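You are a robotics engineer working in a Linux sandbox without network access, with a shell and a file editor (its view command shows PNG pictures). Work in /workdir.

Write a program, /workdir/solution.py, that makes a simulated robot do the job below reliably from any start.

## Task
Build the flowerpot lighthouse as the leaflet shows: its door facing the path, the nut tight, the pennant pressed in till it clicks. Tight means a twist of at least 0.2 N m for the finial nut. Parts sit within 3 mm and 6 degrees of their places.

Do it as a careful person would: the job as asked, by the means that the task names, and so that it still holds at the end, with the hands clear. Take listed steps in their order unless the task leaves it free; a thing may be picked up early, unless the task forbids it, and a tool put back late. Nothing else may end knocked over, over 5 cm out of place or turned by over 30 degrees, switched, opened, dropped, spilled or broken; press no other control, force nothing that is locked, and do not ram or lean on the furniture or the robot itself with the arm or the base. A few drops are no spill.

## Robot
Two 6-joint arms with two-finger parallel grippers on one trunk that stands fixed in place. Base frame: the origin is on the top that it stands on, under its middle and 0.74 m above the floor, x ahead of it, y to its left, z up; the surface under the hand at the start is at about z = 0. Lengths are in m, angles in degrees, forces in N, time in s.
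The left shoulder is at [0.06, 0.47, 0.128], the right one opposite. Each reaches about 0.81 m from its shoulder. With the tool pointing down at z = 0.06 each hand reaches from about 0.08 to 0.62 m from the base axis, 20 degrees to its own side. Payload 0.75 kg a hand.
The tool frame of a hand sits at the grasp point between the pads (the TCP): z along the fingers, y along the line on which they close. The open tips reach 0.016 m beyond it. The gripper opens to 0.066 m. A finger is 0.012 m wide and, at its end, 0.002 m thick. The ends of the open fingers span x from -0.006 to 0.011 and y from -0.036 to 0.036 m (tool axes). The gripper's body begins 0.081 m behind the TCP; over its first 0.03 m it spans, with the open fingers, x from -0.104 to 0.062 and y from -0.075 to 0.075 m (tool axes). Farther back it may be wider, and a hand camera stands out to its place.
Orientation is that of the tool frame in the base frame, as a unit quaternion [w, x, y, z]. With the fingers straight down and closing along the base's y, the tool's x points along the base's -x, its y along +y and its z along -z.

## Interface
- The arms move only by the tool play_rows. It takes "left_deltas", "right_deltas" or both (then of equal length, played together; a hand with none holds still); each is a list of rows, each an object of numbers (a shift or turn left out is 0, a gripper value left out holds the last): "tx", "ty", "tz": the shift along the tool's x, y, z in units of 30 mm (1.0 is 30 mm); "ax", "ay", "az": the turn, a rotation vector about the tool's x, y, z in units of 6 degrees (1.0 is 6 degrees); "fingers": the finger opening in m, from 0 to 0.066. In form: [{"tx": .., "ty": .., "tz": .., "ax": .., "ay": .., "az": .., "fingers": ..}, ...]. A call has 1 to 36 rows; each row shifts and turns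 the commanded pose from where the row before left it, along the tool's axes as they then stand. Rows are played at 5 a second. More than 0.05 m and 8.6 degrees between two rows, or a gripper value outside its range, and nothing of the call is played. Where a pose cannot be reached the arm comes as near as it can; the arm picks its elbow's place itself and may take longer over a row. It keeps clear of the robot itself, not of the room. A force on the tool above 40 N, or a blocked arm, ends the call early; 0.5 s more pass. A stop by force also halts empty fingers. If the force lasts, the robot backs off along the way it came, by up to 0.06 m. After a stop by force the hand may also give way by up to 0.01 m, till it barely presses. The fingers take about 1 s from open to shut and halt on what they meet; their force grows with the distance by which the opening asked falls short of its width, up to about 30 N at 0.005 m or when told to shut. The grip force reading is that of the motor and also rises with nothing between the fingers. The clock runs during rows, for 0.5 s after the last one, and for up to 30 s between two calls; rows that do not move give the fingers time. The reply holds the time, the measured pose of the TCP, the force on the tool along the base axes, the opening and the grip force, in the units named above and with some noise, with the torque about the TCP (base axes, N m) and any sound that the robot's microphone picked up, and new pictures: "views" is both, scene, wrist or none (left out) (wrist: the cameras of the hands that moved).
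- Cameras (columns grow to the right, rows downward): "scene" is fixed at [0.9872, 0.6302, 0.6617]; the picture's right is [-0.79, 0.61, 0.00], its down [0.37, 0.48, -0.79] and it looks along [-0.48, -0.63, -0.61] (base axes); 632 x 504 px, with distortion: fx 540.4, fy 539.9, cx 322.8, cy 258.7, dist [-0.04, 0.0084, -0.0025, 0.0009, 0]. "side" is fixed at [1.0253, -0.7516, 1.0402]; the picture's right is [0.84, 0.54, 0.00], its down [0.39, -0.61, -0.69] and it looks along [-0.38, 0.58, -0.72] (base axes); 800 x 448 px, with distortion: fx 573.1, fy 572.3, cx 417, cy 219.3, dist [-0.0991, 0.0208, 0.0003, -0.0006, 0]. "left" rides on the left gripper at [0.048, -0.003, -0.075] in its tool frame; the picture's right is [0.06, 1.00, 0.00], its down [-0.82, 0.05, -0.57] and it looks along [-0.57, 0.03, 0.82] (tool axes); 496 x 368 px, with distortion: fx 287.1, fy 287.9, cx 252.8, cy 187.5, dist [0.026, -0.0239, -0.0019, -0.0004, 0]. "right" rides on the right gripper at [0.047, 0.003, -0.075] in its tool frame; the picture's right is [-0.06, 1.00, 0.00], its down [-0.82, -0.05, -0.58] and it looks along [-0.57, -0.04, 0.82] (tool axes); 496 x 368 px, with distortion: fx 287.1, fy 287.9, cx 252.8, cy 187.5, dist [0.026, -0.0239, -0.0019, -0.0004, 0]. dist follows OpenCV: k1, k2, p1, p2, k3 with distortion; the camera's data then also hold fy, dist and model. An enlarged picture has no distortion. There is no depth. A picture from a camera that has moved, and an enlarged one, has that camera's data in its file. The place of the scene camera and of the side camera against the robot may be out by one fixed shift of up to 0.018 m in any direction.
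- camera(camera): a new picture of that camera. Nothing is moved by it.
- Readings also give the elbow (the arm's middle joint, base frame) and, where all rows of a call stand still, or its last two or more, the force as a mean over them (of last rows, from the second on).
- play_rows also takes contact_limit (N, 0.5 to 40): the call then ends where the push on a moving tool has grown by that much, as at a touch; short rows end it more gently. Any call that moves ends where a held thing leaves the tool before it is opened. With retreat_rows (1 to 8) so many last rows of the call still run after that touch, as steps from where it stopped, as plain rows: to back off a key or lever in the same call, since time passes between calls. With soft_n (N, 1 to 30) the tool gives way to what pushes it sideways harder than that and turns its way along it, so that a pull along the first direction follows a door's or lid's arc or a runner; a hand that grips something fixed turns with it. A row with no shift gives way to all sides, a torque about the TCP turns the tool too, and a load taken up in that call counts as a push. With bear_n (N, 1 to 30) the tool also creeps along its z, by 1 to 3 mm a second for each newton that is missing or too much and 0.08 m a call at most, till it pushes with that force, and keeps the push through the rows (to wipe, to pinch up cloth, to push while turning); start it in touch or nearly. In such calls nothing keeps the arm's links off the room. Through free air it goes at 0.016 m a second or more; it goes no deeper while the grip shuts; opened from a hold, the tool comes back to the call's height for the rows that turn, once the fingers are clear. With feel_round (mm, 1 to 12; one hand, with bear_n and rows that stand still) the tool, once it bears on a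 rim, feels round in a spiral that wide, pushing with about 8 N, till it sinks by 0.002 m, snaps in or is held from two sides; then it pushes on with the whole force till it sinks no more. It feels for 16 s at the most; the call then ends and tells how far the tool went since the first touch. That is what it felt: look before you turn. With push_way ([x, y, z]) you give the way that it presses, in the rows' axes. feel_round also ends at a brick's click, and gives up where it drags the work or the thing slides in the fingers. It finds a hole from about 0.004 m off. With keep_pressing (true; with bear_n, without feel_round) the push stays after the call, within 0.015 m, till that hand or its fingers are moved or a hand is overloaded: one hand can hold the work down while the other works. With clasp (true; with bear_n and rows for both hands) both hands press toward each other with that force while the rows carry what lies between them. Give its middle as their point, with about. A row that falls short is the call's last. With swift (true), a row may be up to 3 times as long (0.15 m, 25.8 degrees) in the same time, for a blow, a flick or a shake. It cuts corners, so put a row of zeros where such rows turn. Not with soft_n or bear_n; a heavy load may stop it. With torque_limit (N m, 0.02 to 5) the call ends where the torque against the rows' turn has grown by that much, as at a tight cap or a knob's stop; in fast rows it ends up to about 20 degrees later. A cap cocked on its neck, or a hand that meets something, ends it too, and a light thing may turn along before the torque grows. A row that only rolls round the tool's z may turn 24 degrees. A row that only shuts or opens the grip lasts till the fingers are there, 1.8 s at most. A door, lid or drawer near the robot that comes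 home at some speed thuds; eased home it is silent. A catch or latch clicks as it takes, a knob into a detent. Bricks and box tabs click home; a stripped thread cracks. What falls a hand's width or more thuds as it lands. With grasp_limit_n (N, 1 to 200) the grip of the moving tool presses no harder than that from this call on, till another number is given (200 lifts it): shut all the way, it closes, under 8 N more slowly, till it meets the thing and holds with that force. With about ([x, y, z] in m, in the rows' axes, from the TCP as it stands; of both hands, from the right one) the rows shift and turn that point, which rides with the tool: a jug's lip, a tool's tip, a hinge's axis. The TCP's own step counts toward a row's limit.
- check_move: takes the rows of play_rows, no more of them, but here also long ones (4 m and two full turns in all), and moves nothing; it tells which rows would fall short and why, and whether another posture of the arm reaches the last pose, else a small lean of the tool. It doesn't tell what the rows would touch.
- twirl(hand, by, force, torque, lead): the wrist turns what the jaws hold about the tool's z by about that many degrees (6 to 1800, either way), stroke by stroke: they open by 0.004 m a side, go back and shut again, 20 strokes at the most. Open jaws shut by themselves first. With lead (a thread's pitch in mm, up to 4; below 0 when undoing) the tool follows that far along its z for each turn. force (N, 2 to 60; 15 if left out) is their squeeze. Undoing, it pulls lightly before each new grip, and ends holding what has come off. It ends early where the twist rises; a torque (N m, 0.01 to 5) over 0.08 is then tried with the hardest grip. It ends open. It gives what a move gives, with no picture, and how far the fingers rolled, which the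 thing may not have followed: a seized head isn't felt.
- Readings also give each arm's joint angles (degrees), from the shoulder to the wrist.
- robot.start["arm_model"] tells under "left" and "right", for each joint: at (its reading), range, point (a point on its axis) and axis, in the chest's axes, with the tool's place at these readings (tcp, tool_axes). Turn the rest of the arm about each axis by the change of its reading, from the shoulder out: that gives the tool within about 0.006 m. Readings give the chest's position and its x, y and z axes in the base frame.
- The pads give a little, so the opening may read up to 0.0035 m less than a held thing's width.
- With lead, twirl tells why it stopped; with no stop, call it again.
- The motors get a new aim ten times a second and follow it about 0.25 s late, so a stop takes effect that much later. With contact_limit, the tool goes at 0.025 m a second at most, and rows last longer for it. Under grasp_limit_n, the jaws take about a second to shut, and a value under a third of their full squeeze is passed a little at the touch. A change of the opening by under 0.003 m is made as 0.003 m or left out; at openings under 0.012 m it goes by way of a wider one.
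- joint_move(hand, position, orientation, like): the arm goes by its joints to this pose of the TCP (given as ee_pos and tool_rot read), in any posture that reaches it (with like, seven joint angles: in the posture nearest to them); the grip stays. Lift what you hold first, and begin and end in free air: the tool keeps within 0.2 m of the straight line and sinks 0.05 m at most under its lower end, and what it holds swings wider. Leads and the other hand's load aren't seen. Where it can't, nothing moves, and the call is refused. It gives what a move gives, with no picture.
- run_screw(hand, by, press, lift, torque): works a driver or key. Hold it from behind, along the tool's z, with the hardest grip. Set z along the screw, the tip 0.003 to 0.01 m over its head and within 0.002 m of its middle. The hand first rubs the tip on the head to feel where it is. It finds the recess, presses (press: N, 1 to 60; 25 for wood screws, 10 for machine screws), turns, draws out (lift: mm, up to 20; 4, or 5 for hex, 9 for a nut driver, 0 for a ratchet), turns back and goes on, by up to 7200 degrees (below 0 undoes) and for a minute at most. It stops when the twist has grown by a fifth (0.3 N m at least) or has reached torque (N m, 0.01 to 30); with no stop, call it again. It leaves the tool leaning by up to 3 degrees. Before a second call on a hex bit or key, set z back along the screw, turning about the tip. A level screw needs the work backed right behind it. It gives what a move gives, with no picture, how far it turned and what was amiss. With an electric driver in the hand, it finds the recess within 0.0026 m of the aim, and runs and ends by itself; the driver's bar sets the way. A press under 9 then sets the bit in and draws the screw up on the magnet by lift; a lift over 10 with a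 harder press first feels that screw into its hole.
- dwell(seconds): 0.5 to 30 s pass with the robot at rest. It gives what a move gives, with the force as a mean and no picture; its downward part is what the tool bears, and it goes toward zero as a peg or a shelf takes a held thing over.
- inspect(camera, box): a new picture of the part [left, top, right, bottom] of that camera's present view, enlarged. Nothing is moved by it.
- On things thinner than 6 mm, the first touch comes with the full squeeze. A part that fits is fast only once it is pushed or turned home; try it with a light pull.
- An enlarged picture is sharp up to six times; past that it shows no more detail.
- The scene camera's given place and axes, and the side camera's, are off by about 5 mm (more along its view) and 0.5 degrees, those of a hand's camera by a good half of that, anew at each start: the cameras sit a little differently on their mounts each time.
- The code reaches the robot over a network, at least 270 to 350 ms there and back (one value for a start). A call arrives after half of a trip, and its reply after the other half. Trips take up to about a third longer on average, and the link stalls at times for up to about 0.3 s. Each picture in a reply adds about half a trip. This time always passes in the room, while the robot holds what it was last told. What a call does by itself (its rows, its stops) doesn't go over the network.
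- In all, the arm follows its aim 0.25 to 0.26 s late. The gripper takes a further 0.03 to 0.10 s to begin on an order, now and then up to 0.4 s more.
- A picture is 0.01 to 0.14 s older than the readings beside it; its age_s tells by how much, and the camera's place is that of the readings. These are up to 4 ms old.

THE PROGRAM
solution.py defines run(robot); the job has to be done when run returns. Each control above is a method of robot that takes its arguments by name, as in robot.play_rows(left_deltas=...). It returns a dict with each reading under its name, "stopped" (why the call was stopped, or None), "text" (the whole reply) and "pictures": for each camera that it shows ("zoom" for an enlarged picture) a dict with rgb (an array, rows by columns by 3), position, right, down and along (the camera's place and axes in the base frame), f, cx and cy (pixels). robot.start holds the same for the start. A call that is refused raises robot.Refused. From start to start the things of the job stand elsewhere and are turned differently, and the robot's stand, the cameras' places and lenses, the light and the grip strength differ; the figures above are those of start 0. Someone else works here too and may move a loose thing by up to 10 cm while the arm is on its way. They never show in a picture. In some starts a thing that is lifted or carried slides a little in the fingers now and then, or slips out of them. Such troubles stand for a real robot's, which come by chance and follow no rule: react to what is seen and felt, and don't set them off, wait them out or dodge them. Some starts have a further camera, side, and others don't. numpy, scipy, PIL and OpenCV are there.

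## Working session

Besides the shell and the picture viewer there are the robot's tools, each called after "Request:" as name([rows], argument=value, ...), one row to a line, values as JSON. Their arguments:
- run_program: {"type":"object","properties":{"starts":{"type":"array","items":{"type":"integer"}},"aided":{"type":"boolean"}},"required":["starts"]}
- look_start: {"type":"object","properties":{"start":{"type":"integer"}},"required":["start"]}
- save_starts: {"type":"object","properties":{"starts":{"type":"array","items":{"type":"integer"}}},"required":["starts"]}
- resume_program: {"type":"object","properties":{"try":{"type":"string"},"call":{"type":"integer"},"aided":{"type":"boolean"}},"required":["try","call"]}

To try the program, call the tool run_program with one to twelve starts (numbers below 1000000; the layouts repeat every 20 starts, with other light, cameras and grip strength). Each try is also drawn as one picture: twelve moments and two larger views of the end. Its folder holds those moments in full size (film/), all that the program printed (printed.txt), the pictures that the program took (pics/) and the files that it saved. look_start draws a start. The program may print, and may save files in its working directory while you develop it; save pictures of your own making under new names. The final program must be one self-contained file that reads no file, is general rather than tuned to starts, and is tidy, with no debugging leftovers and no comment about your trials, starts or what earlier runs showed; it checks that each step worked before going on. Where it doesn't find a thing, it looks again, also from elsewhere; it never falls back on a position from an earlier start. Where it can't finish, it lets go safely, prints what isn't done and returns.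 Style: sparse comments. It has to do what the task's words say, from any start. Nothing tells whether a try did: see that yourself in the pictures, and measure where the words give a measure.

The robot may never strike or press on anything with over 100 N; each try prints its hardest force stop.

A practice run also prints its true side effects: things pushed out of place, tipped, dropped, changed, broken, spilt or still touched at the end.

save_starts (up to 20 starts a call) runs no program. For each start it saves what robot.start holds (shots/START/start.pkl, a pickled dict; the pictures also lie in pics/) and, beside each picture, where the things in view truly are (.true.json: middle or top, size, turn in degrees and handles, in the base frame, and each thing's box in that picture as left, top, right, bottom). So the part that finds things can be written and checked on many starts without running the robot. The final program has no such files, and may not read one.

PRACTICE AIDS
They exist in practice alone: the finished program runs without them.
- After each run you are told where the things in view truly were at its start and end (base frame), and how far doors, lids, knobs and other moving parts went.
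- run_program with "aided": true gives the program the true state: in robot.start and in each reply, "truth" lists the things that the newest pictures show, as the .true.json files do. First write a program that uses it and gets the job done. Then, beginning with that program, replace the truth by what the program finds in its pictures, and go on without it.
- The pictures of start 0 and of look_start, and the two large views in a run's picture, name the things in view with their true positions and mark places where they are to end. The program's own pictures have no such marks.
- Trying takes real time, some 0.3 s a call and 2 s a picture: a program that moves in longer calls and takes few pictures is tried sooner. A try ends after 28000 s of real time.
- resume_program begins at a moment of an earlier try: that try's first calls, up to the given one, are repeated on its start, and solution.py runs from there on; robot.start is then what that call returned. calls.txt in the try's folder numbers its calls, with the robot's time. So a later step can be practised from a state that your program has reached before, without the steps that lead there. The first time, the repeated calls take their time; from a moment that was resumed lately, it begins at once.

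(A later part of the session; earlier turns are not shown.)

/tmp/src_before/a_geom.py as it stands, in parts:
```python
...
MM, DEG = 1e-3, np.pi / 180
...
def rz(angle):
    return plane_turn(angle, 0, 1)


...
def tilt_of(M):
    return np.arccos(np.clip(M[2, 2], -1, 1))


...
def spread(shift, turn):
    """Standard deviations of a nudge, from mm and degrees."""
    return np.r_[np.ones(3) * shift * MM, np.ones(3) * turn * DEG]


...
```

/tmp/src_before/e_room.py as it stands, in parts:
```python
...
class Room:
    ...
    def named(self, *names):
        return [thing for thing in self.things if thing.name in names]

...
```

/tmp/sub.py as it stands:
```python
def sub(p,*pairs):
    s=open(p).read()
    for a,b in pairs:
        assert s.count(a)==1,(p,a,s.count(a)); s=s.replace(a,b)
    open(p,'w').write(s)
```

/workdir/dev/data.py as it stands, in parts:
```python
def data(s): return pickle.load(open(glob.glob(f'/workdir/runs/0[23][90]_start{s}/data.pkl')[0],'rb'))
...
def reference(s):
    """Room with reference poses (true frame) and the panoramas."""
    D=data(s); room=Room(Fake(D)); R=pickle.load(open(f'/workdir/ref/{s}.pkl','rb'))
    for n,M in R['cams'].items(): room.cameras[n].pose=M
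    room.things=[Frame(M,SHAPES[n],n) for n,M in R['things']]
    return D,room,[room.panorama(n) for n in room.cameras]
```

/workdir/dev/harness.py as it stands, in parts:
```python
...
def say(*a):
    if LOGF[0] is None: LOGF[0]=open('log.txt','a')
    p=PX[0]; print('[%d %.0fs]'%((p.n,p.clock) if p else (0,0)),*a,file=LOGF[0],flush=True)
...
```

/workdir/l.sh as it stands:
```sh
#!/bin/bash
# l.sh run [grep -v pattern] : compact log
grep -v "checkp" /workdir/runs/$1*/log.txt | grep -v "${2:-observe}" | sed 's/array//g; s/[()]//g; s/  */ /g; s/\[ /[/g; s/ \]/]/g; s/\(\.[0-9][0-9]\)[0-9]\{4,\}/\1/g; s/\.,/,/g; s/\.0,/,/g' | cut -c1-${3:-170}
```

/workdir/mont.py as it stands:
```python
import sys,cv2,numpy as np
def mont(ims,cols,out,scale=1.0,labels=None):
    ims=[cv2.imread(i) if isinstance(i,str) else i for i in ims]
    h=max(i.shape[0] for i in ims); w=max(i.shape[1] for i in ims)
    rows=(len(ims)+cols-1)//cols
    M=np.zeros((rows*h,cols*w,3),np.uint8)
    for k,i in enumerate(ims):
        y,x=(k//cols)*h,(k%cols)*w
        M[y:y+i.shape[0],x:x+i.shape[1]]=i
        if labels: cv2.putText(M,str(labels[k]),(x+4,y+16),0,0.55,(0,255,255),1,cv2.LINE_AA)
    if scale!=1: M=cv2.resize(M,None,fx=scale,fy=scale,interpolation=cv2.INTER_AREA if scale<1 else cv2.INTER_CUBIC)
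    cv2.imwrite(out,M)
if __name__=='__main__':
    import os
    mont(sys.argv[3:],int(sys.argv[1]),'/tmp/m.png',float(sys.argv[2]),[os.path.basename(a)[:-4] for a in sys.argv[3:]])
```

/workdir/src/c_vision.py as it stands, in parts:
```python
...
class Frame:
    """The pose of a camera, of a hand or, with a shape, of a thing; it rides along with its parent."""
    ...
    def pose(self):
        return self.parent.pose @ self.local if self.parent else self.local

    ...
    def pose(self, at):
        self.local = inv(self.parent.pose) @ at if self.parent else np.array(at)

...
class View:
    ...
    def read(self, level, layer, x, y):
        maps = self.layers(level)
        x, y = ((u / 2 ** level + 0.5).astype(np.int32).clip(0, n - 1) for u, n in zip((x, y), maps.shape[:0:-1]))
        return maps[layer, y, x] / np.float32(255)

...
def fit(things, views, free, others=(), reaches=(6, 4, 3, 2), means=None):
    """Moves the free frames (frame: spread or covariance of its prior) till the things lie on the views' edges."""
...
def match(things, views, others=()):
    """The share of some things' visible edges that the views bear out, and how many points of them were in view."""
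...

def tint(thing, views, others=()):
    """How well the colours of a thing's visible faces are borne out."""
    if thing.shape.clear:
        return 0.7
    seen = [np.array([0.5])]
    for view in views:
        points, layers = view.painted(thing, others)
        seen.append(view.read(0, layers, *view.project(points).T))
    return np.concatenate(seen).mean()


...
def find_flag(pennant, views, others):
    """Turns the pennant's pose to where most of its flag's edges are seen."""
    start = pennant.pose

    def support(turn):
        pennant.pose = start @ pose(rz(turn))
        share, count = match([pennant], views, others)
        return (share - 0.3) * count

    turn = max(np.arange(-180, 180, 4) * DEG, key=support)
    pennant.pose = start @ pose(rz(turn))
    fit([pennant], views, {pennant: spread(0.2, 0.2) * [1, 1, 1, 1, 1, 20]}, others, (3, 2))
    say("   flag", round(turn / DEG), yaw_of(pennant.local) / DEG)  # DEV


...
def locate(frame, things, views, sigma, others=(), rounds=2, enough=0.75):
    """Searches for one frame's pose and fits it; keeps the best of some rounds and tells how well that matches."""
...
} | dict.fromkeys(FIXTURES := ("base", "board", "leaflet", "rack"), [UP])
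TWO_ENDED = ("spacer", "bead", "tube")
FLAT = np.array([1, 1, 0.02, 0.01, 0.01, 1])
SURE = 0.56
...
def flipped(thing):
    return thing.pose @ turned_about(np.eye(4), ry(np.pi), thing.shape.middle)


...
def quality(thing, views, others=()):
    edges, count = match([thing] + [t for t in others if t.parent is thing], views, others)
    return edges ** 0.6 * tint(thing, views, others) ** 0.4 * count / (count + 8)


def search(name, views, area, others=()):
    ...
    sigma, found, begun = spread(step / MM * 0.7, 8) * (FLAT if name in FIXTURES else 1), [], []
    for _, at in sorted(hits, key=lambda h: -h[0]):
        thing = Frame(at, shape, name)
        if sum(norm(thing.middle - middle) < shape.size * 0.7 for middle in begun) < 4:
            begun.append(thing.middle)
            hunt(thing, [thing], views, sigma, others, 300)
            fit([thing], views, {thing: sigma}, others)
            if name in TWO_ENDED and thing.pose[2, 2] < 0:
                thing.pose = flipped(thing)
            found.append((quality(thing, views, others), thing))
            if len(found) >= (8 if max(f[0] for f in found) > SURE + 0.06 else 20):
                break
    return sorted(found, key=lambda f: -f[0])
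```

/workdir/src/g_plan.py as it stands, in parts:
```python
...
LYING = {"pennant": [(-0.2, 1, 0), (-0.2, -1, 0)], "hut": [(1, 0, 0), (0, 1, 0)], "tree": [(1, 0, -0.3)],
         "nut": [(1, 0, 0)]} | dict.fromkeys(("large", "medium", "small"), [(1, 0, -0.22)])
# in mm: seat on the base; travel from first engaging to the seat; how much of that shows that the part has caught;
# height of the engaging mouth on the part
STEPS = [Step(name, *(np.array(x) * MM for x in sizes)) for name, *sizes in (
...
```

Request:
run_program(starts=[1000,1001,1002,1003,1004,1005,1006,1007,1008,1009])

```text
start 1000: the program ran to its end; ended at 1914 s after 951 calls; force stops 0; side effects: none; picture: runs/042_start1000/film.png
truly, at the start (base frame, m): lighthouse base middle [0.569, -0.017, 0.116], turned -70.0 degrees; large tower pot middle [0.428, -0.25, 0.04], turned 90.0 degrees; medium tower pot middle [0.531, -0.262, 0.036], turned 8.0 degrees; small tower pot middle [0.548, -0.362, 0.032], turned -71.0 degrees; wooden spacer middle [0.616, -0.378, 0.028], turned 159.0 degrees; wooden spacer middle [0.632, -0.295, 0.028], turned 141.0 degrees; gallery saucer middle [0.371, 0.213, 0.016], turned 2.0 degrees; lamp bead middle [0.32, 0.311, 0.011], turned -57.0 degrees; lantern tube middle [0.51, 0.137, 0.021], turned 67.0 degrees; lantern roof middle [0.441, 0.399, 0.015], turned 105.0 degrees; toy hut middle [0.624, 0.353, 0.029], turned 61.0 degrees; toy tree middle [0.559, 0.32, 0.04], turned 108.0 degrees; finial nut middle [0.655, 0.174, 0.017], turned -60.0 degrees; blue pennant middle [0.529, 0.393, 0.013], turned 47.0 degrees; leaflet middle [0.2, -0.083, 0.133], turned 98.0 degrees; ware board middle [0.5, 0.27, 0.012], turned 90.0 degrees
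truly, at the end (base frame, m): lighthouse base middle [0.444, -0.04, 0.116], turned 19.0 degrees; large tower pot middle [0.444, -0.04, 0.055], turned 21.0 degrees; medium tower pot middle [0.444, -0.04, 0.102], turned -69.0 degrees; small tower pot middle [0.445, -0.04, 0.149], turned -153.0 degrees; wooden spacer middle [0.445, -0.04, 0.105], turned -138.0 degrees; wooden spacer middle [0.444, -0.04, 0.148], turned 156.0 degrees; gallery saucer middle [0.444, -0.039, 0.179], turned 87.0 degrees; lamp bead middle [0.444, -0.04, 0.188], turned 1.0 degrees; lantern tube middle [0.444, -0.039, 0.193], turned 64.0 degrees; lantern roof middle [0.444, -0.04, 0.213], turned -72.0 degrees; toy hut middle [0.515, -0.028, 0.044], turned 20.0 degrees; toy tree middle [0.384, -0.08, 0.043], turned -40.0 degrees; finial nut middle [0.444, -0.04, 0.236], turned -48.0 degrees; blue pennant middle [0.455, -0.036, 0.262], turned 19.0 degrees; tea towel middle [0.317, 0.554, 0.018], its own corners [[0.324, 0.54, 0.001], [0.37, 0.646, 0.005], [0.362, 0.639, 0.014], [0.209, 0.478, 0.001]], 30% lying open; ware board middle [0.503, -0.305, 0.005], turned 90.0 degrees
the medium is not where it should be
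cpu 404.42182596099997

start 1001: the program ran to its end; ended at 2206 s after 1097 calls; force stops 0; side effects: none; picture: runs/042_start1001/film.png
truly, at the start (base frame, m): lighthouse base middle [0.525, -0.007, 0.116], turned -57.0 degrees; large tower pot middle [0.435, -0.274, 0.04], turned 127.0 degrees; medium tower pot middle [0.458, -0.401, 0.036], turned -43.0 degrees; small tower pot middle [0.627, -0.3, 0.032], turned -77.0 degrees; wooden spacer middle [0.56, -0.397, 0.028], turned 104.0 degrees; wooden spacer middle [0.553, -0.243, 0.028], turned 75.0 degrees; gallery saucer middle [0.404, 0.279, 0.016], turned -108.0 degrees; lamp bead middle [0.344, 0.389, 0.011], turned 81.0 degrees; lantern tube middle [0.528, 0.194, 0.025], turned -41.0 degrees; lantern roof middle [0.485, 0.266, 0.019], turned -65.0 degrees; toy hut middle [0.614, 0.199, 0.029], turned -87.0 degrees; toy tree middle [0.543, 0.384, 0.04], turned 112.0 degrees; finial nut middle [0.463, 0.379, 0.022], turned 162.0 degrees; blue pennant middle [0.621, 0.33, 0.013], turned 160.0 degrees; leaflet middle [0.187, -0.047, 0.133], turned 94.0 degrees; ware board middle [0.5, 0.27, 0.012], turned 90.0 degrees
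truly, at the end (base frame, m): lighthouse base middle [0.44, 0.009, 0.116], turned -140.0 degrees; large tower pot middle [0.439, 0.009, 0.055], turned -143.0 degrees; medium tower pot middle [0.44, 0.009, 0.102], turned 105.0 degrees; small tower pot middle [0.44, 0.009, 0.149], turned -43.0 degrees; gallery saucer middle [0.439, 0.009, 0.179], turned 91.0 degrees; lamp bead middle [0.44, 0.009, 0.188], turned 89.0 degrees; lantern tube middle [0.438, 0.009, 0.193], turned -149.0 degrees; lantern roof middle [0.439, 0.009, 0.213], turned 142.0 degrees; toy hut middle [0.377, -0.027, 0.044], turned -140.0 degrees; toy tree middle [0.482, 0.067, 0.043], turned 158.0 degrees; finial nut middle [0.44, 0.009, 0.236], turned -111.0 degrees; blue pennant middle [0.43, 0.001, 0.262], turned -141.0 degrees; tea towel middle [0.317, 0.554, 0.018], its own corners [[0.324, 0.54, 0.001], [0.37, 0.646, 0.005], [0.362, 0.639, 0.014], [0.209, 0.478, 0.001]], 30% lying open; ware board middle [0.501, -0.297, 0.005], turned 91.0 degrees; ware board middle [0.5, 0.27, 0.012], turned 90.0 degrees
cpu 535.6952481110001

start 1002: the program ran to its end; ended at 1841 s after 976 calls; force stops 0; side effects: none; picture: runs/042_start1002/film.png
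truly, at the start (base frame, m): lighthouse base middle [0.547, 0.014, 0.116], turned 5.0 degrees; large tower pot middle [0.496, -0.204, 0.04], turned 82.0 degrees; medium tower pot middle [0.477, -0.336, 0.036], turned 105.0 degrees; small tower pot middle [0.58, -0.367, 0.032], turned 25.0 degrees; wooden spacer middle [0.725, -0.323, 0.009], turned -95.0 degrees; wooden spacer middle [0.574, -0.284, 0.028], turned 175.0 degrees; gallery saucer middle [0.402, 0.394, 0.014], turned 115.0 degrees; lamp bead middle [0.431, 0.285, 0.02], turned -76.0 degrees; lantern tube middle [0.494, 0.132, 0.021], turned -70.0 degrees; lantern roof middle [0.503, 0.297, 0.019], turned 96.0 degrees; toy hut middle [0.662, 0.16, 0.029], turned 125.0 degrees; toy tree middle [0.582, 0.392, 0.04], turned -158.0 degrees; finial nut middle [0.555, 0.166, 0.022], turned 148.0 degrees; blue pennant middle [0.605, 0.241, 0.013], turned -4.0 degrees; leaflet middle [0.258, 0.001, 0.133], turned 91.0 degrees; ware board middle [0.544, 0.272, 0.012], turned 93.0 degrees
truly, at the end (base frame, m): lighthouse base middle [0.487, 0.028, 0.116], turned -4.0 degrees; large tower pot middle [0.488, 0.028, 0.055], turned -5.0 degrees; medium tower pot middle [0.487, 0.028, 0.102], turned -156.0 degrees; small tower pot middle [0.487, 0.028, 0.149], turned 126.0 degrees; wooden spacer middle [0.487, 0.028, 0.105], turned 129.0 degrees; wooden spacer middle [0.487, 0.028, 0.148], turned -87.0 degrees; gallery saucer middle [0.487, 0.028, 0.179], turned -69.0 degrees; lamp bead middle [0.487, 0.028, 0.188], turned 116.0 degrees; lantern tube middle [0.488, 0.028, 0.193], turned -88.0 degrees; lantern roof middle [0.487, 0.028, 0.213], turned -54.0 degrees; toy hut middle [0.557, 0.011, 0.044],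 turned -4.0 degrees; toy tree middle [0.416, 0.014, 0.043], turned 135.0 degrees; finial nut middle [0.487, 0.028, 0.236], turned 158.0 degrees; blue pennant middle [0.499, 0.027, 0.262], turned -4.0 degrees; tea towel middle [0.367, 0.554, 0.018], its own corners [[0.374, 0.54, 0.001], [0.42, 0.646, 0.005], [0.412, 0.639, 0.014], [0.259, 0.478, 0.001]], 30% lying open; ware board middle [0.544, 0.272, 0.012], turned 93.0 degrees
cpu 388.037928393

start 1003: the program ran to its end; ended at 2465 s after 1164 calls; force stops 0; side effects: none; picture: runs/042_start1003/film.png
truly, at the start (base frame, m): lighthouse base middle [0.543, -0.099, 0.116], turned -62.0 degrees; large tower pot middle [0.425, -0.315, 0.04], turned 90.0 degrees; medium tower pot middle [0.538, -0.282, 0.036], turned -1.0 degrees; small tower pot middle [0.543, -0.497, 0.031], turned 104.0 degrees; wooden spacer middle [0.618, -0.513, 0.009], turned 2.0 degrees; wooden spacer middle [0.6, -0.31, 0.028], turned -152.0 degrees; gallery saucer middle [0.341, 0.191, 0.012], turned -76.0 degrees; lamp bead middle [0.401, 0.096, 0.02], turned 67.0 degrees; lantern tube middle [0.606, 0.301, 0.022], turned -2.0 degrees; lantern roof middle [0.425, 0.179, 0.019], turned -55.0 degrees; toy hut middle [0.675, 0.109, 0.016], turned -173.0 degrees; toy tree middle [0.46, 0.072, 0.04], turned 166.0 degrees; finial nut middle [0.629, 0.205, 0.022], turned -160.0 degrees; blue pennant middle [0.537, 0.307, 0.005], turned 43.0 degrees; ware board middle [0.498, 0.172, 0.012], turned 89.0 degrees; leaflet middle [0.186, -0.093, 0.133], turned 96.0 degrees
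truly, at the end (base frame, m): lighthouse base middle [0.396, -0.068, 0.116], turned 80.0 degrees; large tower pot middle [0.396, -0.068, 0.055], turned 80.0 degrees; medium tower pot middle [0.396, -0.068, 0.102], turned 16.0 degrees; small tower pot middle [0.396, -0.068, 0.149], turned -120.0 degrees; wooden spacer middle [0.396, -0.068, 0.148], turned 34.0 degrees; gallery saucer middle [0.397, -0.068, 0.179], turned -111.0 degrees; lamp bead middle [0.397, -0.068, 0.188], turned 105.0 degrees; lantern tube middle [0.396, -0.068, 0.193], turned -147.0 degrees; lantern roof middle [0.397, -0.068, 0.213], turned 23.0 degrees; toy hut middle [0.42, 0.0, 0.044], turned 80.0 degrees; toy tree middle [0.402, -0.14, 0.043], turned -90.0 degrees; finial nut middle [0.396, -0.068, 0.236], turned -124.0 degrees; blue pennant middle [0.399, -0.056, 0.262], turned 79.0 degrees; tea towel middle [0.317, 0.454, 0.018], its own corners [[0.324, 0.44, 0.001], [0.37, 0.546, 0.005], [0.362, 0.539, 0.014], [0.209, 0.378, 0.001]], 30% lying open; ware board middle [0.5, -0.37, 0.005], turned 90.0 degrees; ware board middle [0.498, 0.172, 0.012], turned 89.0 degrees
the base is not where it should be
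the right arm stopped: stopped in row 8 (right hand): the held thing left the tool; the commanded pose is now the measured one
the right arm stopped: stopped in row 13 (right hand): the held thing left the tool; the commanded pose is now the measured one
cpu 548.453224087

start 1004: the program ran to its end; ended at 1816 s after 937 calls; force stops 0; side effects: none; picture: runs/042_start1004/film.png
truly, at the start (base frame, m): lighthouse base middle [0.553, -0.099, 0.116], turned 168.0 degrees; large tower pot middle [0.423, -0.32, 0.04], turned 87.0 degrees; medium tower pot middle [0.533, -0.288, 0.036], turned -165.0 degrees; small tower pot middle [0.633, -0.472, 0.032], turned 118.0 degrees; wooden spacer middle [0.609, -0.322, 0.028], turned -162.0 degrees; wooden spacer middle [0.517, -0.446, 0.028], turned -162.0 degrees; gallery saucer middle [0.362, 0.178, 0.016], turned 158.0 degrees; lamp bead middle [0.345, 0.282, 0.011], turned 87.0 degrees; lantern tube middle [0.604, 0.034, 0.021], turned -116.0 degrees; lantern roof middle [0.54, 0.164, 0.019], turned -160.0 degrees; toy hut middle [0.603, 0.303, 0.025], turned -134.0 degrees; toy tree middle [0.608, 0.128, 0.04], turned -25.0 degrees; finial nut middle [0.472, 0.288, 0.022], turned -12.0 degrees; blue pennant middle [0.474, 0.203, 0.013], turned 85.0 degrees; leaflet middle [0.188, -0.051, 0.133], turned 88.0 degrees; ware board middle [0.496, 0.176, 0.012], turned 85.0 degrees
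truly, at the end (base frame, m): lighthouse base middle [0.432, -0.015, 0.116], turned 173.0 degrees; large tower pot middle [0.431, -0.016, 0.055], turned 173.0 degrees; medium tower pot middle [0.432, -0.014, 0.102], turned 113.0 degrees; small tower pot middle [0.432, -0.015, 0.149], turned 162.0 degrees; wooden spacer middle [0.432, -0.015, 0.105], turned 153.0 degrees; wooden spacer middle [0.431, -0.016, 0.148], turned -13.0 degrees; gallery saucer middle [0.432, -0.015, 0.179], turned 11.0 degrees; lamp bead middle [0.431, -0.016, 0.188], turned -1.0 degrees; lantern tube middle [0.433, -0.016, 0.193], turned -128.0 degrees; lantern roof middle [0.432, -0.016, 0.213], turned 96.0 degrees; toy hut middle [0.362, 0.005, 0.044], turned 173.0 degrees; toy tree middle [0.503, -0.006, 0.043], turned -64.0 degrees; finial nut middle [0.432, -0.015, 0.236], turned 85.0 degrees; blue pennant middle [0.42, -0.013, 0.262], turned 172.0 degrees; tea towel middle [0.317, 0.454, 0.018], its own corners [[0.324, 0.44, 0.001], [0.37, 0.546, 0.005], [0.362, 0.539, 0.014], [0.209, 0.378, 0.001]], 30% lying open; ware board middle [0.498, -0.389, 0.005], turned 92.0 degrees
cpu 354.083038913

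start 1005: the program ran to its end; ended at 1837 s after 957 calls; force stops 0; side effects: none; picture: runs/042_start1005/film.png
truly, at the start (base frame, m): lighthouse base middle [0.51, 0.0, 0.116], turned 90.0 degrees; large tower pot middle [0.459, -0.175, 0.04], turned 113.0 degrees; medium tower pot middle [0.473, -0.376, 0.036], turned -50.0 degrees; small tower pot middle [0.644, -0.289, 0.031], turned -107.0 degrees; wooden spacer middle [0.619, -0.391, 0.028], turned 176.0 degrees; wooden spacer middle [0.558, -0.38, 0.028], turned 9.0 degrees; gallery saucer middle [0.372, 0.292, 0.016], turned -106.0 degrees; lamp bead middle [0.365, 0.379, 0.02], turned 104.0 degrees; lantern tube middle [0.541, 0.206, 0.025], turned 30.0 degrees; lantern roof middle [0.653, 0.27, 0.014], turned 55.0 degrees; toy hut middle [0.607, 0.36, 0.029], turned 37.0 degrees; toy tree middle [0.518, 0.326, 0.04], turned -48.0 degrees; finial nut middle [0.435, 0.419, 0.012], turned 173.0 degrees; blue pennant middle [0.453, 0.142, 0.01], turned 6.0 degrees; leaflet middle [0.215, -0.042, 0.133], turned 85.0 degrees; ware board middle [0.5, 0.27, 0.012], turned 90.0 degrees
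truly, at the end (base frame, m): lighthouse base middle [0.45, 0.017, 0.116], turned -175.0 degrees; large tower pot middle [0.45, 0.018, 0.055], turned -174.0 degrees; medium tower pot middle [0.45, 0.018, 0.102], turned 84.0 degrees; small tower pot middle [0.45, 0.017, 0.149], turned -92.0 degrees; wooden spacer middle [0.451, 0.018, 0.105], turned -62.0 degrees; wooden spacer middle [0.45, 0.017, 0.148], turned 144.0 degrees; gallery saucer middle [0.45, 0.017, 0.179], turned -24.0 degrees; lamp bead middle [0.45, 0.018, 0.188], turned 177.0 degrees; lantern tube middle [0.451, 0.016, 0.193], turned 70.0 degrees; lantern roof middle [0.45, 0.017, 0.213], turned -17.0 degrees; toy hut middle [0.379, 0.023, 0.044], turned 5.0 degrees; toy tree middle [0.518, 0.041, 0.043], turned -4.0 degrees; finial nut middle [0.45, 0.017, 0.236], turned 15.0 degrees; blue pennant middle [0.439, 0.016, 0.262], turned -174.0 degrees; tea towel middle [0.317, 0.554, 0.018], its own corners [[0.324, 0.54, 0.001], [0.37, 0.646, 0.005], [0.362, 0.639, 0.014], [0.209, 0.478, 0.001]], 30% lying open; ware board middle [0.5, 0.27, 0.012], turned 90.0 degrees
the left arm stopped: stopped in row 6 (left hand): the held thing left the tool; the commanded pose is now the measured one
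cpu 363.66377717

start 1006: the program ran to its end; ended at 1960 s after 985 calls; force stops 0; side effects: none; picture: runs/042_start1006/film.png
truly, at the start (base frame, m): lighthouse base middle [0.552, -0.008, 0.116], turned 18.0 degrees; large tower pot middle [0.423, -0.211, 0.04], turned 87.0 degrees; medium tower pot middle [0.454, -0.348, 0.036], turned 74.0 degrees; small tower pot middle [0.638, -0.373, 0.03], turned -116.0 degrees; wooden spacer middle [0.578, -0.22, 0.028], turned 61.0 degrees; wooden spacer middle [0.515, -0.185, 0.028], turned -9.0 degrees; gallery saucer middle [0.345, 0.364, 0.012], turned -100.0 degrees; lamp bead middle [0.33, 0.268, 0.011], turned 31.0 degrees; lantern tube middle [0.645, 0.31, 0.025], turned 153.0 degrees; lantern roof middle [0.486, 0.173, 0.015], turned -109.0 degrees; toy hut middle [0.638, 0.227, 0.029], turned 173.0 degrees; toy tree middle [0.431, 0.319, 0.04], turned 164.0 degrees; finial nut middle [0.58, 0.21, 0.022], turned 110.0 degrees; blue pennant middle [0.604, 0.409, 0.013], turned 83.0 degrees; leaflet middle [0.216, -0.002, 0.133], turned 86.0 degrees; leaflet middle [0.121, 0.93, 0.133], turned 90.0 degrees
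truly, at the end (base frame, m): lighthouse base middle [0.413, 0.023, 0.116], turned 75.0 degrees; large tower pot middle [0.414, 0.022, 0.055], turned 74.0 degrees; medium tower pot middle [0.413, 0.023, 0.102], turned -164.0 degrees; small tower pot middle [0.414, 0.023, 0.149], turned -98.0 degrees; wooden spacer middle [0.413, 0.023, 0.105], turned 98.0 degrees; wooden spacer middle [0.414, 0.022, 0.148], turned 81.0 degrees; gallery saucer middle [0.413, 0.022, 0.179], turned -33.0 degrees; lamp bead middle [0.414, 0.022, 0.188], turned 120.0 degrees; lantern tube middle [0.414, 0.021, 0.193], turned 82.0 degrees; lantern roof middle [0.413, 0.022, 0.213], turned -97.0 degrees; toy hut middle [0.444, 0.088, 0.044], turned 75.0 degrees; toy tree middle [0.413, -0.05, 0.043], turned 71.0 degrees; finial nut middle [0.413, 0.023, 0.236], turned 127.0 degrees; blue pennant middle [0.417, 0.034, 0.262], turned 74.0 degrees; tea towel middle [0.317, 0.554, 0.018], its own corners [[0.324, 0.54, 0.001], [0.37, 0.646, 0.005], [0.362, 0.639, 0.014], [0.209, 0.478, 0.001]], 30% lying open; ware board middle [0.509, 0.304, 0.012], turned 94.0 degrees
cpu 367.313785636

start 1007: the program ran to its end; ended at 782 s after 414 calls; force stops 0; side effects: none; picture: runs/042_start1007/film.png
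truly, at the start (base frame, m): lighthouse base middle [0.477, -0.095, 0.116], turned 91.0 degrees; large tower pot middle [0.463, -0.284, 0.04], turned -180.0 degrees; medium tower pot middle [0.477, -0.437, 0.036], turned 163.0 degrees; small tower pot middle [0.582, -0.271, 0.032], turned 144.0 degrees; wooden spacer middle [0.569, -0.483, 0.028], turned 43.0 degrees; wooden spacer middle [0.55, -0.427, 0.028], turned -82.0 degrees; gallery saucer middle [0.392, 0.118, 0.016], turned -173.0 degrees; lamp bead middle [0.369, 0.275, 0.02], turned -163.0 degrees; lantern tube middle [0.643, 0.157, 0.022], turned 22.0 degrees; lantern roof middle [0.625, 0.039, 0.01], turned 102.0 degrees; toy hut middle [0.652, 0.231, 0.02], turned -170.0 degrees; toy tree middle [0.433, 0.186, 0.021], turned -130.0 degrees; finial nut middle [0.43, 0.329, 0.011], turned 6.0 degrees; blue pennant middle [0.584, 0.244, 0.013], turned -13.0 degrees; leaflet middle [0.212, -0.126, 0.133], turned 94.0 degrees; ware board middle [0.492, 0.18, 0.012], turned 93.0 degrees
truly, at the end (base frame, m): lighthouse base middle [0.432, -0.064, 0.116], turned -169.0 degrees; large tower pot middle [0.432, -0.064, 0.055], turned -169.0 degrees; medium tower pot middle [0.432, -0.063, 0.102], turned -72.0 degrees; small tower pot middle [0.432, -0.064, 0.149], turned 170.0 degrees; wooden spacer middle [0.432, -0.063, 0.105], turned 46.0 degrees; wooden spacer middle [0.432, -0.064, 0.148], turned -49.0 degrees; gallery saucer middle [0.407, 0.091, 0.016], turned -155.0 degrees; lamp bead middle [0.369, 0.275, 0.02], turned -163.0 degrees; lantern tube middle [0.643, 0.157, 0.022], turned 22.0 degrees; lantern roof middle [0.625, 0.039, 0.01], turned 102.0 degrees; toy hut middle [0.36, -0.066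, 0.044], turned -168.0 degrees; toy tree middle [0.497, -0.033, 0.043], turned 146.0 degrees; finial nut middle [0.43, 0.329, 0.011], turned 6.0 degrees; blue pennant middle [0.584, 0.244, 0.013], turned -13.0 degrees; ware board middle [0.492, 0.18, 0.012], turned 93.0 degrees; leaflet middle [0.212, -0.126, 0.133], turned 94.0 degrees
the left arm stopped: stopped in row 8 (left hand): the held thing left the tool; the commanded pose is now the measured one
no hand can take the saucer
no hand can take the saucer
no hand can take the saucer
no hand can take the saucer
no hand can take the saucer
 File "solution.py", line 2298, in run
    builder.build()
    ~~~~~~~~~~~~~^^
  File "solution.py", line 1902, in build
    self.finish()
    ~~~~~~~~~~~^^
  File "solution.py", line 1910, in finish
    self.persist(self.mount, *self.todo[0])
    ~~~~~~~~~~~~^^^^^^^^^^^^^^^^^^^^^^^^^^^
  File "solution.py", line 1917, in persist
    self.recover()
    ~~~~~~~~~~~~^^
  File "solution.py", line 2425, in r
    if picks['t']>LIMIT['troubles']: raise RuntimeError('dev limit: troubles')
                                     ^^^^^^^^^^^^^^^^^^^^^^^^^^^^^^^^^^^^^^^^^
RuntimeError: dev limit: troubles

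cpu 224.934145144

start 1008: the program ran to its end; ended at 1913 s after 983 calls; force stops 0; side effects: none; picture: runs/042_start1008/film.png
truly, at the start (base frame, m): lighthouse base middle [0.487, -0.095, 0.116], turned 86.0 degrees; large tower pot middle [0.438, -0.27, 0.04], turned 168.0 degrees; medium tower pot middle [0.464, -0.505, 0.033], turned -166.0 degrees; small tower pot middle [0.584, -0.321, 0.032], turned -126.0 degrees; wooden spacer middle [0.613, -0.395, 0.028], turned -120.0 degrees; wooden spacer middle [0.668, -0.266, 0.009], turned 104.0 degrees; gallery saucer middle [0.361, 0.257, 0.015], turned -75.0 degrees; lamp bead middle [0.385, 0.165, 0.02], turned -143.0 degrees; lantern tube middle [0.566, 0.054, 0.025], turned 124.0 degrees; lantern roof middle [0.616, 0.273, 0.019], turned -75.0 degrees; toy hut middle [0.441, 0.12, 0.029], turned -160.0 degrees; toy tree middle [0.639, 0.038, 0.031], turned -54.0 degrees; finial nut middle [0.615, 0.119, 0.022], turned 143.0 degrees; blue pennant middle [0.452, 0.225, 0.013], turned -110.0 degrees; leaflet middle [0.219, -0.006, 0.133], turned 90.0 degrees; ware board middle [0.503, 0.174, 0.012], turned 88.0 degrees
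truly, at the end (base frame, m): lighthouse base middle [0.432, -0.024, 0.116], turned 171.0 degrees; large tower pot middle [0.431, -0.024, 0.055], turned 169.0 degrees; medium tower pot middle [0.431, -0.024, 0.102], turned -15.0 degrees; small tower pot middle [0.432, -0.024, 0.149], turned -139.0 degrees; wooden spacer middle [0.432, -0.023, 0.148], turned 180.0 degrees; wooden spacer middle [0.432, -0.024, 0.105], turned -25.0 degrees; gallery saucer middle [0.432, -0.024, 0.179], turned -107.0 degrees; lamp bead middle [0.432, -0.023, 0.188], turned -62.0 degrees; lantern tube middle [0.431, -0.024, 0.193], turned 96.0 degrees; lantern roof middle [0.432, -0.024, 0.213], turned -69.0 degrees; toy hut middle [0.364, 0.0, 0.044], turned 171.0 degrees; toy tree middle [0.504, -0.017, 0.043], turned -97.0 degrees; finial nut middle [0.432, -0.024, 0.236], turned -160.0 degrees; blue pennant middle [0.42, -0.021, 0.262], turned 169.0 degrees; tea towel middle [0.317, 0.454, 0.018], its own corners [[0.324, 0.44, 0.001], [0.37, 0.546, 0.005], [0.362, 0.539, 0.014], [0.209, 0.378, 0.001]], 30% lying open; ware board middle [0.51, -0.364, 0.005], turned 94.0 degrees
cpu 406.462460872

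start 1009: the program ran to its end; ended at 1912 s after 952 calls; force stops 0; side effects: none; picture: runs/042_start1009/film.png
truly, at the start (base frame, m): lighthouse base middle [0.528, -0.109, 0.116], turned 96.0 degrees; large tower pot middle [0.437, -0.315, 0.04], turned 86.0 degrees; medium tower pot middle [0.475, -0.474, 0.036], turned -49.0 degrees; small tower pot middle [0.621, -0.441, 0.032], turned -137.0 degrees; wooden spacer middle [0.477, -0.39, 0.028], turned -28.0 degrees; wooden spacer middle [0.647, -0.279, 0.028], turned 91.0 degrees; gallery saucer middle [0.385, 0.103, 0.016], turned 88.0 degrees; lamp bead middle [0.379, 0.269, 0.02], turned -156.0 degrees; lantern tube middle [0.657, 0.069, 0.021], turned -132.0 degrees; lantern roof middle [0.559, 0.105, 0.019], turned -4.0 degrees; toy hut middle [0.599, 0.228, 0.029], turned -86.0 degrees; toy tree middle [0.514, 0.296, 0.031], turned 159.0 degrees; finial nut middle [0.444, 0.287, 0.022], turned -60.0 degrees; blue pennant middle [0.483, 0.065, 0.013], turned 104.0 degrees; leaflet middle [0.181, -0.089, 0.133], turned 88.0 degrees; ware board middle [0.5, 0.17, 0.012], turned 90.0 degrees
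truly, at the end (base frame, m): lighthouse base middle [0.412, -0.048, 0.116], turned 174.0 degrees; large tower pot middle [0.413, -0.047, 0.055], turned 174.0 degrees; medium tower pot middle [0.412, -0.048, 0.102], turned -13.0 degrees; small tower pot middle [0.413, -0.048, 0.149], turned -106.0 degrees; wooden spacer middle [0.412, -0.047, 0.148], turned 119.0 degrees; wooden spacer middle [0.412, -0.048, 0.105], turned 107.0 degrees; gallery saucer middle [0.412, -0.047, 0.179], turned 164.0 degrees; lamp bead middle [0.412, -0.048, 0.188], turned 74.0 degrees; lantern tube middle [0.413, -0.047, 0.193], turned -145.0 degrees; lantern roof middle [0.413, -0.047, 0.213], turned -39.0 degrees; toy hut middle [0.343, -0.028, 0.044], turned 174.0 degrees; toy tree middle [0.483, -0.038, 0.043], turned 108.0 degrees; finial nut middle [0.412, -0.048, 0.236], turned 48.0 degrees; blue pennant middle [0.4, -0.046, 0.262], turned 172.0 degrees; tea towel middle [0.317, 0.454, 0.018], its own corners [[0.324, 0.44, 0.001], [0.37, 0.546, 0.005], [0.362, 0.539, 0.014], [0.209, 0.378, 0.001]], 30% lying open; ware board middle [0.508, -0.375, 0.005], turned 86.0 degrees
cpu 414.943900778
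```

```bash
cd /workdir; ./l.sh 042_start1007 xxx 200 | grep -A40 "PLAN saucer" | head -60; ls runs/042_start1007/ck_* | tail -2; ls runs/042_start1007/dbg | tail -8
```

```text
[341 630s] PLAN saucer left 0.7 lean 47 0 10.0 210 110 [432.2 -63.4 171.5]
[347 650s] observe1 left {'saucer': 0.73} moved [0.3 -0.9 0.6 0.3 -0.3 -0.3]
[349 657s] at grasp [0.7 0.6 -1.1 -0.1 0.1 0.1] [3.4 -2. -1.3]
[350 659s] shut 56.0 58.0 [4.2 -2. 0.] 12.7
[352 665s] !! ['stopped in row 8 left hand: the held thing left the tool; the commanded pose is now the measured one'] stopped in row 8 left hand: the held thing left the tool; the commanded pose is n
[353 666s] TROUBLE the left arm stopped: stopped in row 8 left hand: the held thing left the tool; the commanded pose is now the measured one ['persist', 'mount', 'move', 'insert', 'travel', 'follow',
[364 681s] find saucer 0.23 [432.2 -63.4 178.3] 0 was [419.4 66. 121.5] []
[366 681s] find saucer 0.8 [407.4 91.9 15.1] 179 was [419.4 66. 121.5] []
[366 681s] slack
[366 681s] slack
[366 681s] slack
[370 695s] observe1 left {'saucer': 0.73} moved [-0.2 0.3 -0.4 -0.2 -0. -0.]
[370 695s] TROUBLE no hand can take the saucer ['persist', 'mount', 'move']
[377 706s] slack
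[377 706s] slack
[377 706s] slack
[381 717s] observe1 left {'saucer': 0.75} moved [-0.4 0.1 -0.5 -0.2 -0. -0.1]
[381 717s] TROUBLE no hand can take the saucer ['persist', 'mount', 'move']
[388 727s] slack
[388 727s] slack
[388 727s] slack
[392 738s] observe1 left {'saucer': 0.74} moved [-0.1 0.4 -0.5 -0.2 -0. 0.]
[392 738s] TROUBLE no hand can take the saucer ['persist', 'mount', 'move']
[399 748s] slack
[399 748s] slack
[399 748s] slack
[403 759s] observe1 left {'saucer': 0.74} moved [-0.2 0.1 -0.4 -0.2 0. 0.]
[403 759s] TROUBLE no hand can take the saucer ['persist', 'mount', 'move']
[410 769s] slack
[410 769s] slack
[410 769s] slack
[414 780s] observe1 left {'saucer': 0.74} moved [0.2 -0. -0.3 -0.2 -0.1 0.]
[414 780s] TROUBLE no hand can take the saucer ['persist', 'mount', 'move']
[414 780s] Traceback most recent call last:
 File "solution.py", line 2404, in run
 try: dev_mainPX[0]
 ~~~~~~~~^^^^^^^
 File "solution.py", line 2428, in dev_main
 def dev_mainrobot: limited; real_runrobot
 ~~~~~~~~^^^^^^^
 File "solution.py", line 2298, in run
runs/042_start1007/ck_0302_spacer.pkl
runs/042_start1007/ck_0337_small.pkl
0347_observe1.jpg
0364_find.jpg
0366_find.jpg
0370_observe1.jpg
0381_observe1.jpg
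0392_observe1.jpg
0403_observe1.jpg
0414_observe1.jpg
```

View /workdir/runs/042_start1007/film.png

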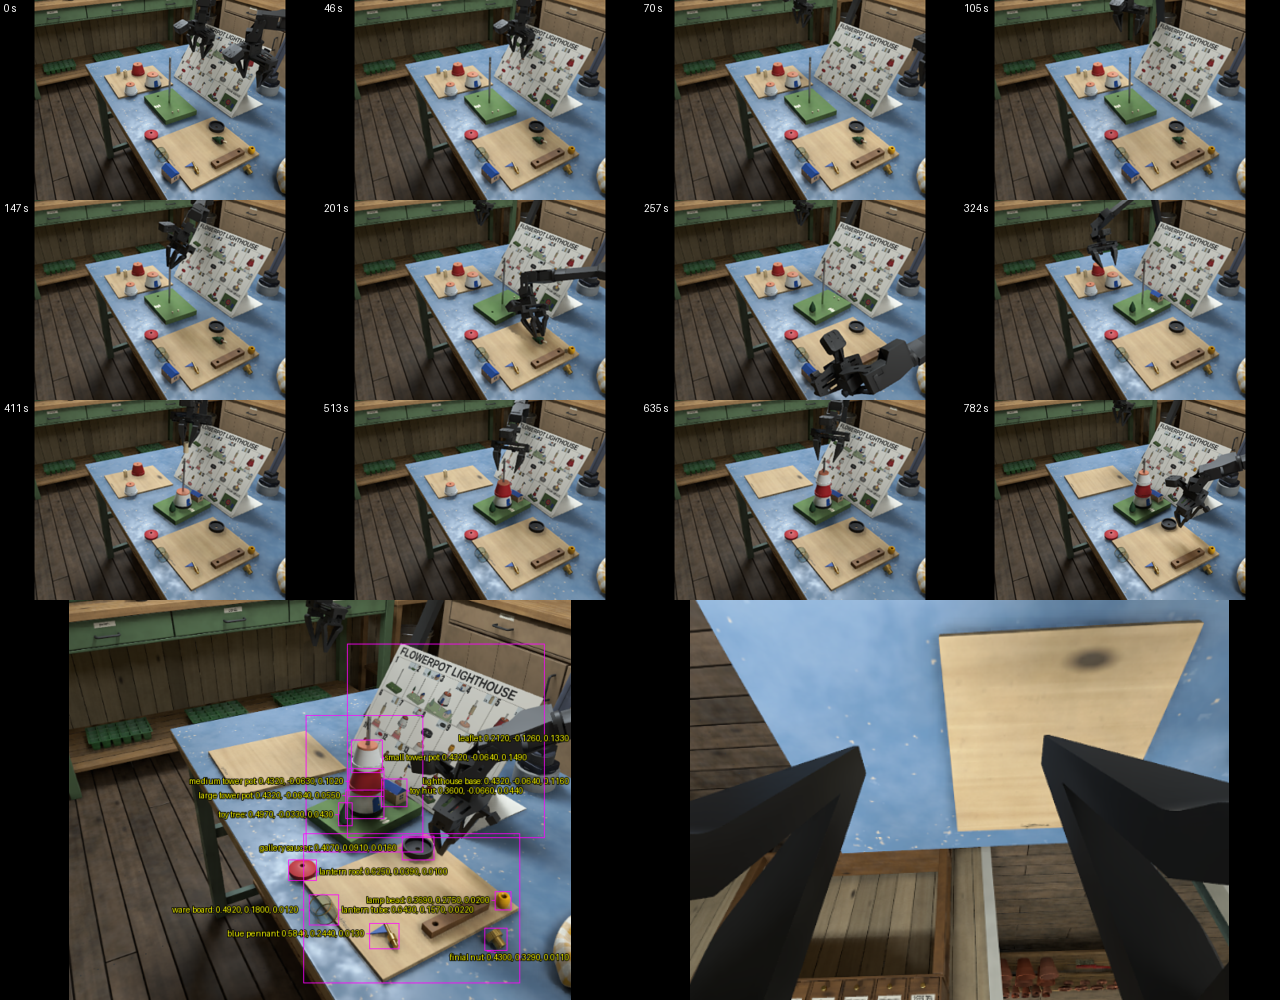

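```bash
cd /workdir && python3 mont.py 1 1 runs/042_start1007/dbg/0366_find.jpg runs/042_start1007/dbg/0370_observe1.jpg
```

```text
(no output)
```

View /tmp/m.png

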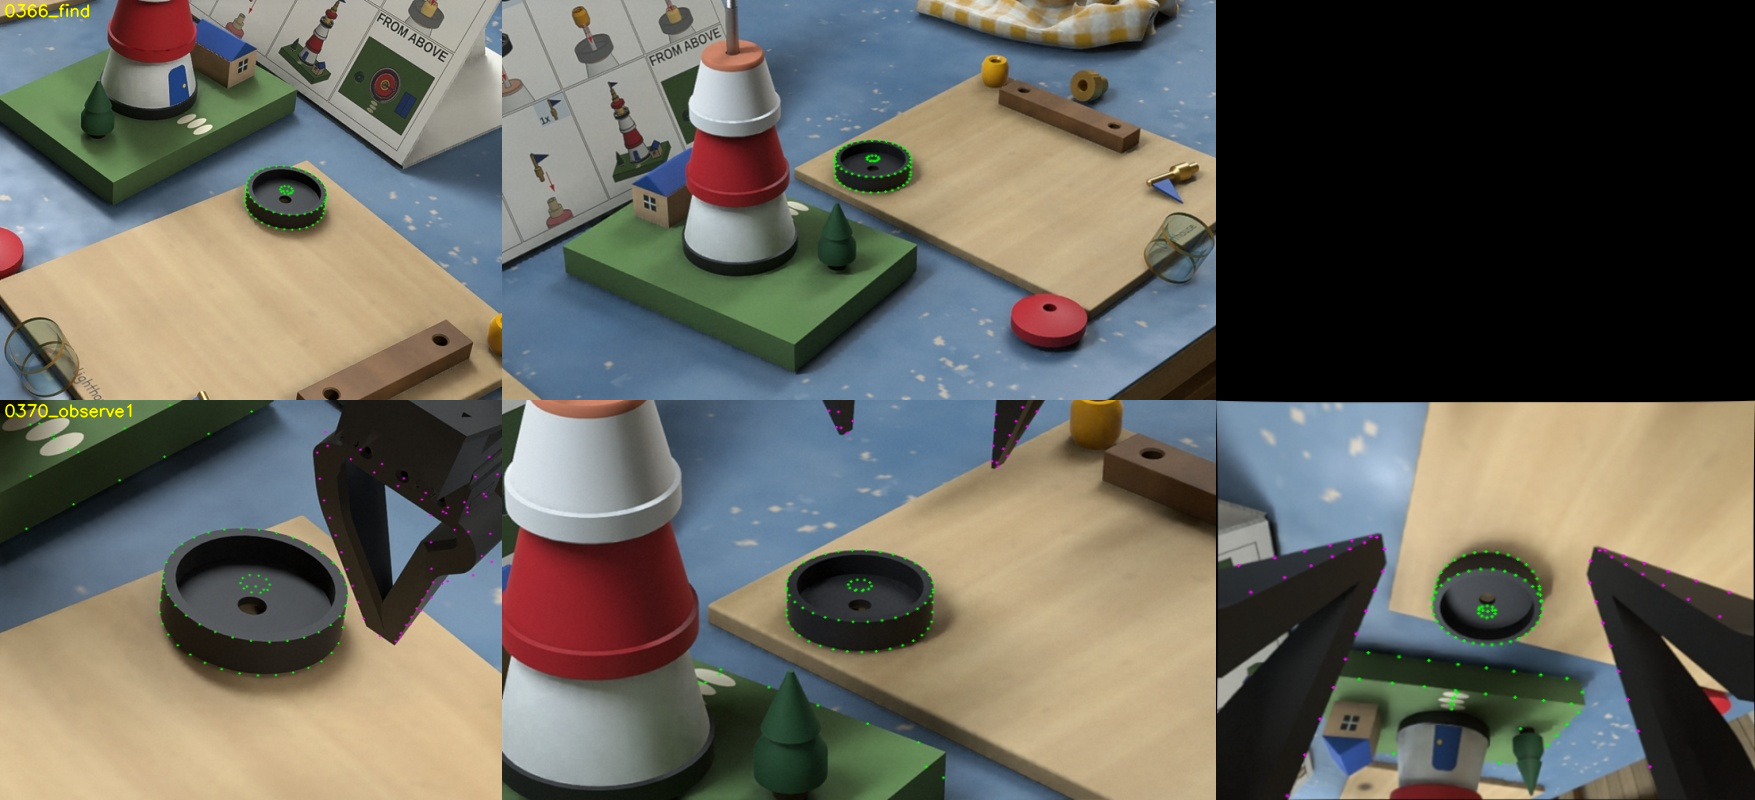

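```bash
cd /workdir && cat > /tmp/p.py <<'EOF'
exec(open('/workdir/dev/sub.py').read())
sub('src/c_vision.py',
('''def tint(thing, views, others=()):''','''def support(thing, views, others=()):
    """Grows with every edge of a thing that is borne out, and shrinks with every one that is not."""
    share, count = match([thing], views, others)
    return (share - 0.3) * count


def tint(thing, views, others=()):'''),
('''    start = pennant.pose

    def support(turn):
        pennant.pose = start @ pose(rz(turn))
        share, count = match([pennant], views, others)
        return (share - 0.3) * count

    turn = max(np.arange(-180, 180, 4) * DEG, key=support)
    pennant.pose = start @ pose(rz(turn))
''','''    rest = [thing for thing in others if thing is not pennant]
    pennant.pose = max(pennant.pose @ pose(rz(np.arange(-180, 180, 4) * DEG)),
                       key=lambda at: support(Frame(at, pennant.shape), views, rest))
'''),
('''    say("   flag", round(turn / DEG), yaw_of''','''    say("   flag", yaw_of'''),
('''TWO_ENDED = ("spacer", "bead", "tube")
''','''TWO_ENDED, DISCS = ("spacer", "bead", "tube"), ("saucer", "roof")
'''),
('''                thing.pose = flipped(thing)
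            found.append''','''                thing.pose = flipped(thing)
            if name in DISCS:  # their outline is much the same either way up
                over = Frame(flipped(thing), shape, name)
                locate(over, [over], views, spread(2, 2), others, 1)
                say("      disc", name, thing.middle / MM, [(round(tilt_of(t.pose) / DEG), round(support(t, views, others)), round(quality(t, views, others), 2)) for t in (thing, over)]) if len(found) < 2 else 0  # DEV
                thing = max(thing, over, key=lambda t: support(t, views, others))
            found.append'''))
sub('src/g_plan.py',
('''         "nut": [(1, 0, 0)]} | dict.fromkeys(("large", "medium", "small"), [(1, 0, -0.22)])
''','''         "nut": [(1, 0, 0)]} | dict.fromkeys(("large", "medium", "small"), [(1, 0, -0.22)])
LYING |= dict.fromkeys(DISCS, [(1, 0, 0.45)])  # left on its rim like this, a disc settles the right way up
'''))
EOF
python3 /tmp/p.py; cat > /tmp/t.py <<'EOF'
exec(open('/workdir/dev/load.py').read()); exec(open('/workdir/dev/data.py').read())
for s in map(int,sys.argv[1:]):
    D,room,views=reference(s); out=[]
    for name in DISCS:
        t=room.named(name)[0]; others=[x for x in room.things if x is not t]
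        for vs in (views,views[:1]):
            fit([t],vs,{t:spread(1,1)},others)
            over=Frame(flipped(t),t.shape,name); locate(over,[over],vs,spread(2,2),others,1)
            out.append([(round(support(x,vs,others)),round(quality(x,vs,others),2)) for x in (t,over)])
    print(s,*out,flush=True)
EOF
(python3 /tmp/t.py 0 1 2 3 4 5 6 7 8 9 > /tmp/a.txt & python3 /tmp/t.py 10 11 12 13 14 15 16 17 18 19 > /tmp/b.txt; wait); cat /tmp/a.txt /tmp/b.txt | sed 's/np.float64//g; s/[()]//g'
```

```text
0 [224, 0.85, 125, 0.81] [115, 0.84, 61, 0.79] [142, 0.86, 116, 0.71] [70, 0.85, 50, 0.67]
1 [221, 0.79, 116, 0.74] [121, 0.85, 60, 0.78] [144, 0.88, 107, 0.7] [70, 0.85, 47, 0.66]
2 [213, 0.83, 112, 0.79] [90, 0.76, 50, 0.75] [147, 0.9, 110, 0.7] [68, 0.85, 54, 0.68]
3 [228, 0.85, 123, 0.81] [111, 0.83, 57, 0.76] [147, 0.9, 111, 0.7] [68, 0.84, 54, 0.68]
4 [218, 0.83, 125, 0.81] [108, 0.83, 62, 0.79] [147, 0.9, 107, 0.7] [70, 0.85, 51, 0.68]
5 [210, 0.81, 114, 0.78] [106, 0.8, 56, 0.75] [138, 0.86, 97, 0.68] [64, 0.81, 43, 0.64]
6 [199, 0.82, 103, 0.78] [117, 0.86, 58, 0.78] [143, 0.88, 104, 0.7] [69, 0.84, 52, 0.68]
7 [210, 0.8, 112, 0.76] [94, 0.75, 50, 0.68] [138, 0.88, 103, 0.69] [66, 0.83, 49, 0.67]
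8 [213, 0.83, 115, 0.78] [108, 0.82, 55, 0.76] [147, 0.9, 107, 0.7] [70, 0.85, 47, 0.66]
9 [224, 0.81, 124, 0.78] [115, 0.83, 61, 0.79] [148, 0.9, 117, 0.72] [70, 0.86, 50, 0.67]
10 [241, 0.86, 131, 0.82] [120, 0.85, 63, 0.79] [150, 0.9, 106, 0.7] [73, 0.86, 50, 0.67]
11 [219, 0.79, 127, 0.77] [107, 0.78, 61, 0.74] [147, 0.89, 118, 0.72] [69, 0.85, 52, 0.68]
12 [225, 0.81, 128, 0.78] [115, 0.82, 62, 0.78] [145, 0.89, 109, 0.7] [70, 0.85, 50, 0.67]
13 [226, 0.84, 129, 0.81] [106, 0.81, 60, 0.78] [148, 0.9, 108, 0.7] [69, 0.84, 50, 0.67]
14 [211, 0.82, 123, 0.8] [113, 0.84, 59, 0.77] [140, 0.88, 100, 0.69] [67, 0.83, 46, 0.66]
15 [199, 0.81, 104, 0.77] [119, 0.83, 58, 0.76] [149, 0.89, 114, 0.71] [71, 0.85, 47, 0.66]
16 [205, 0.76, 112, 0.74] [94, 0.74, 45, 0.68] [148, 0.9, 113, 0.71] [69, 0.85, 54, 0.69]
17 [232, 0.85, 129, 0.81] [106, 0.81, 60, 0.77] [139, 0.89, 97, 0.69] [61, 0.83, 43, 0.66]
18 [226, 0.84, 118, 0.79] [104, 0.82, 55, 0.77] [133, 0.9, 96, 0.69] [54, 0.83, 38, 0.64]
19 [212, 0.83, 119, 0.8] [112, 0.82, 60, 0.77] [144, 0.89, 105, 0.7] [69, 0.84, 47, 0.66]
```

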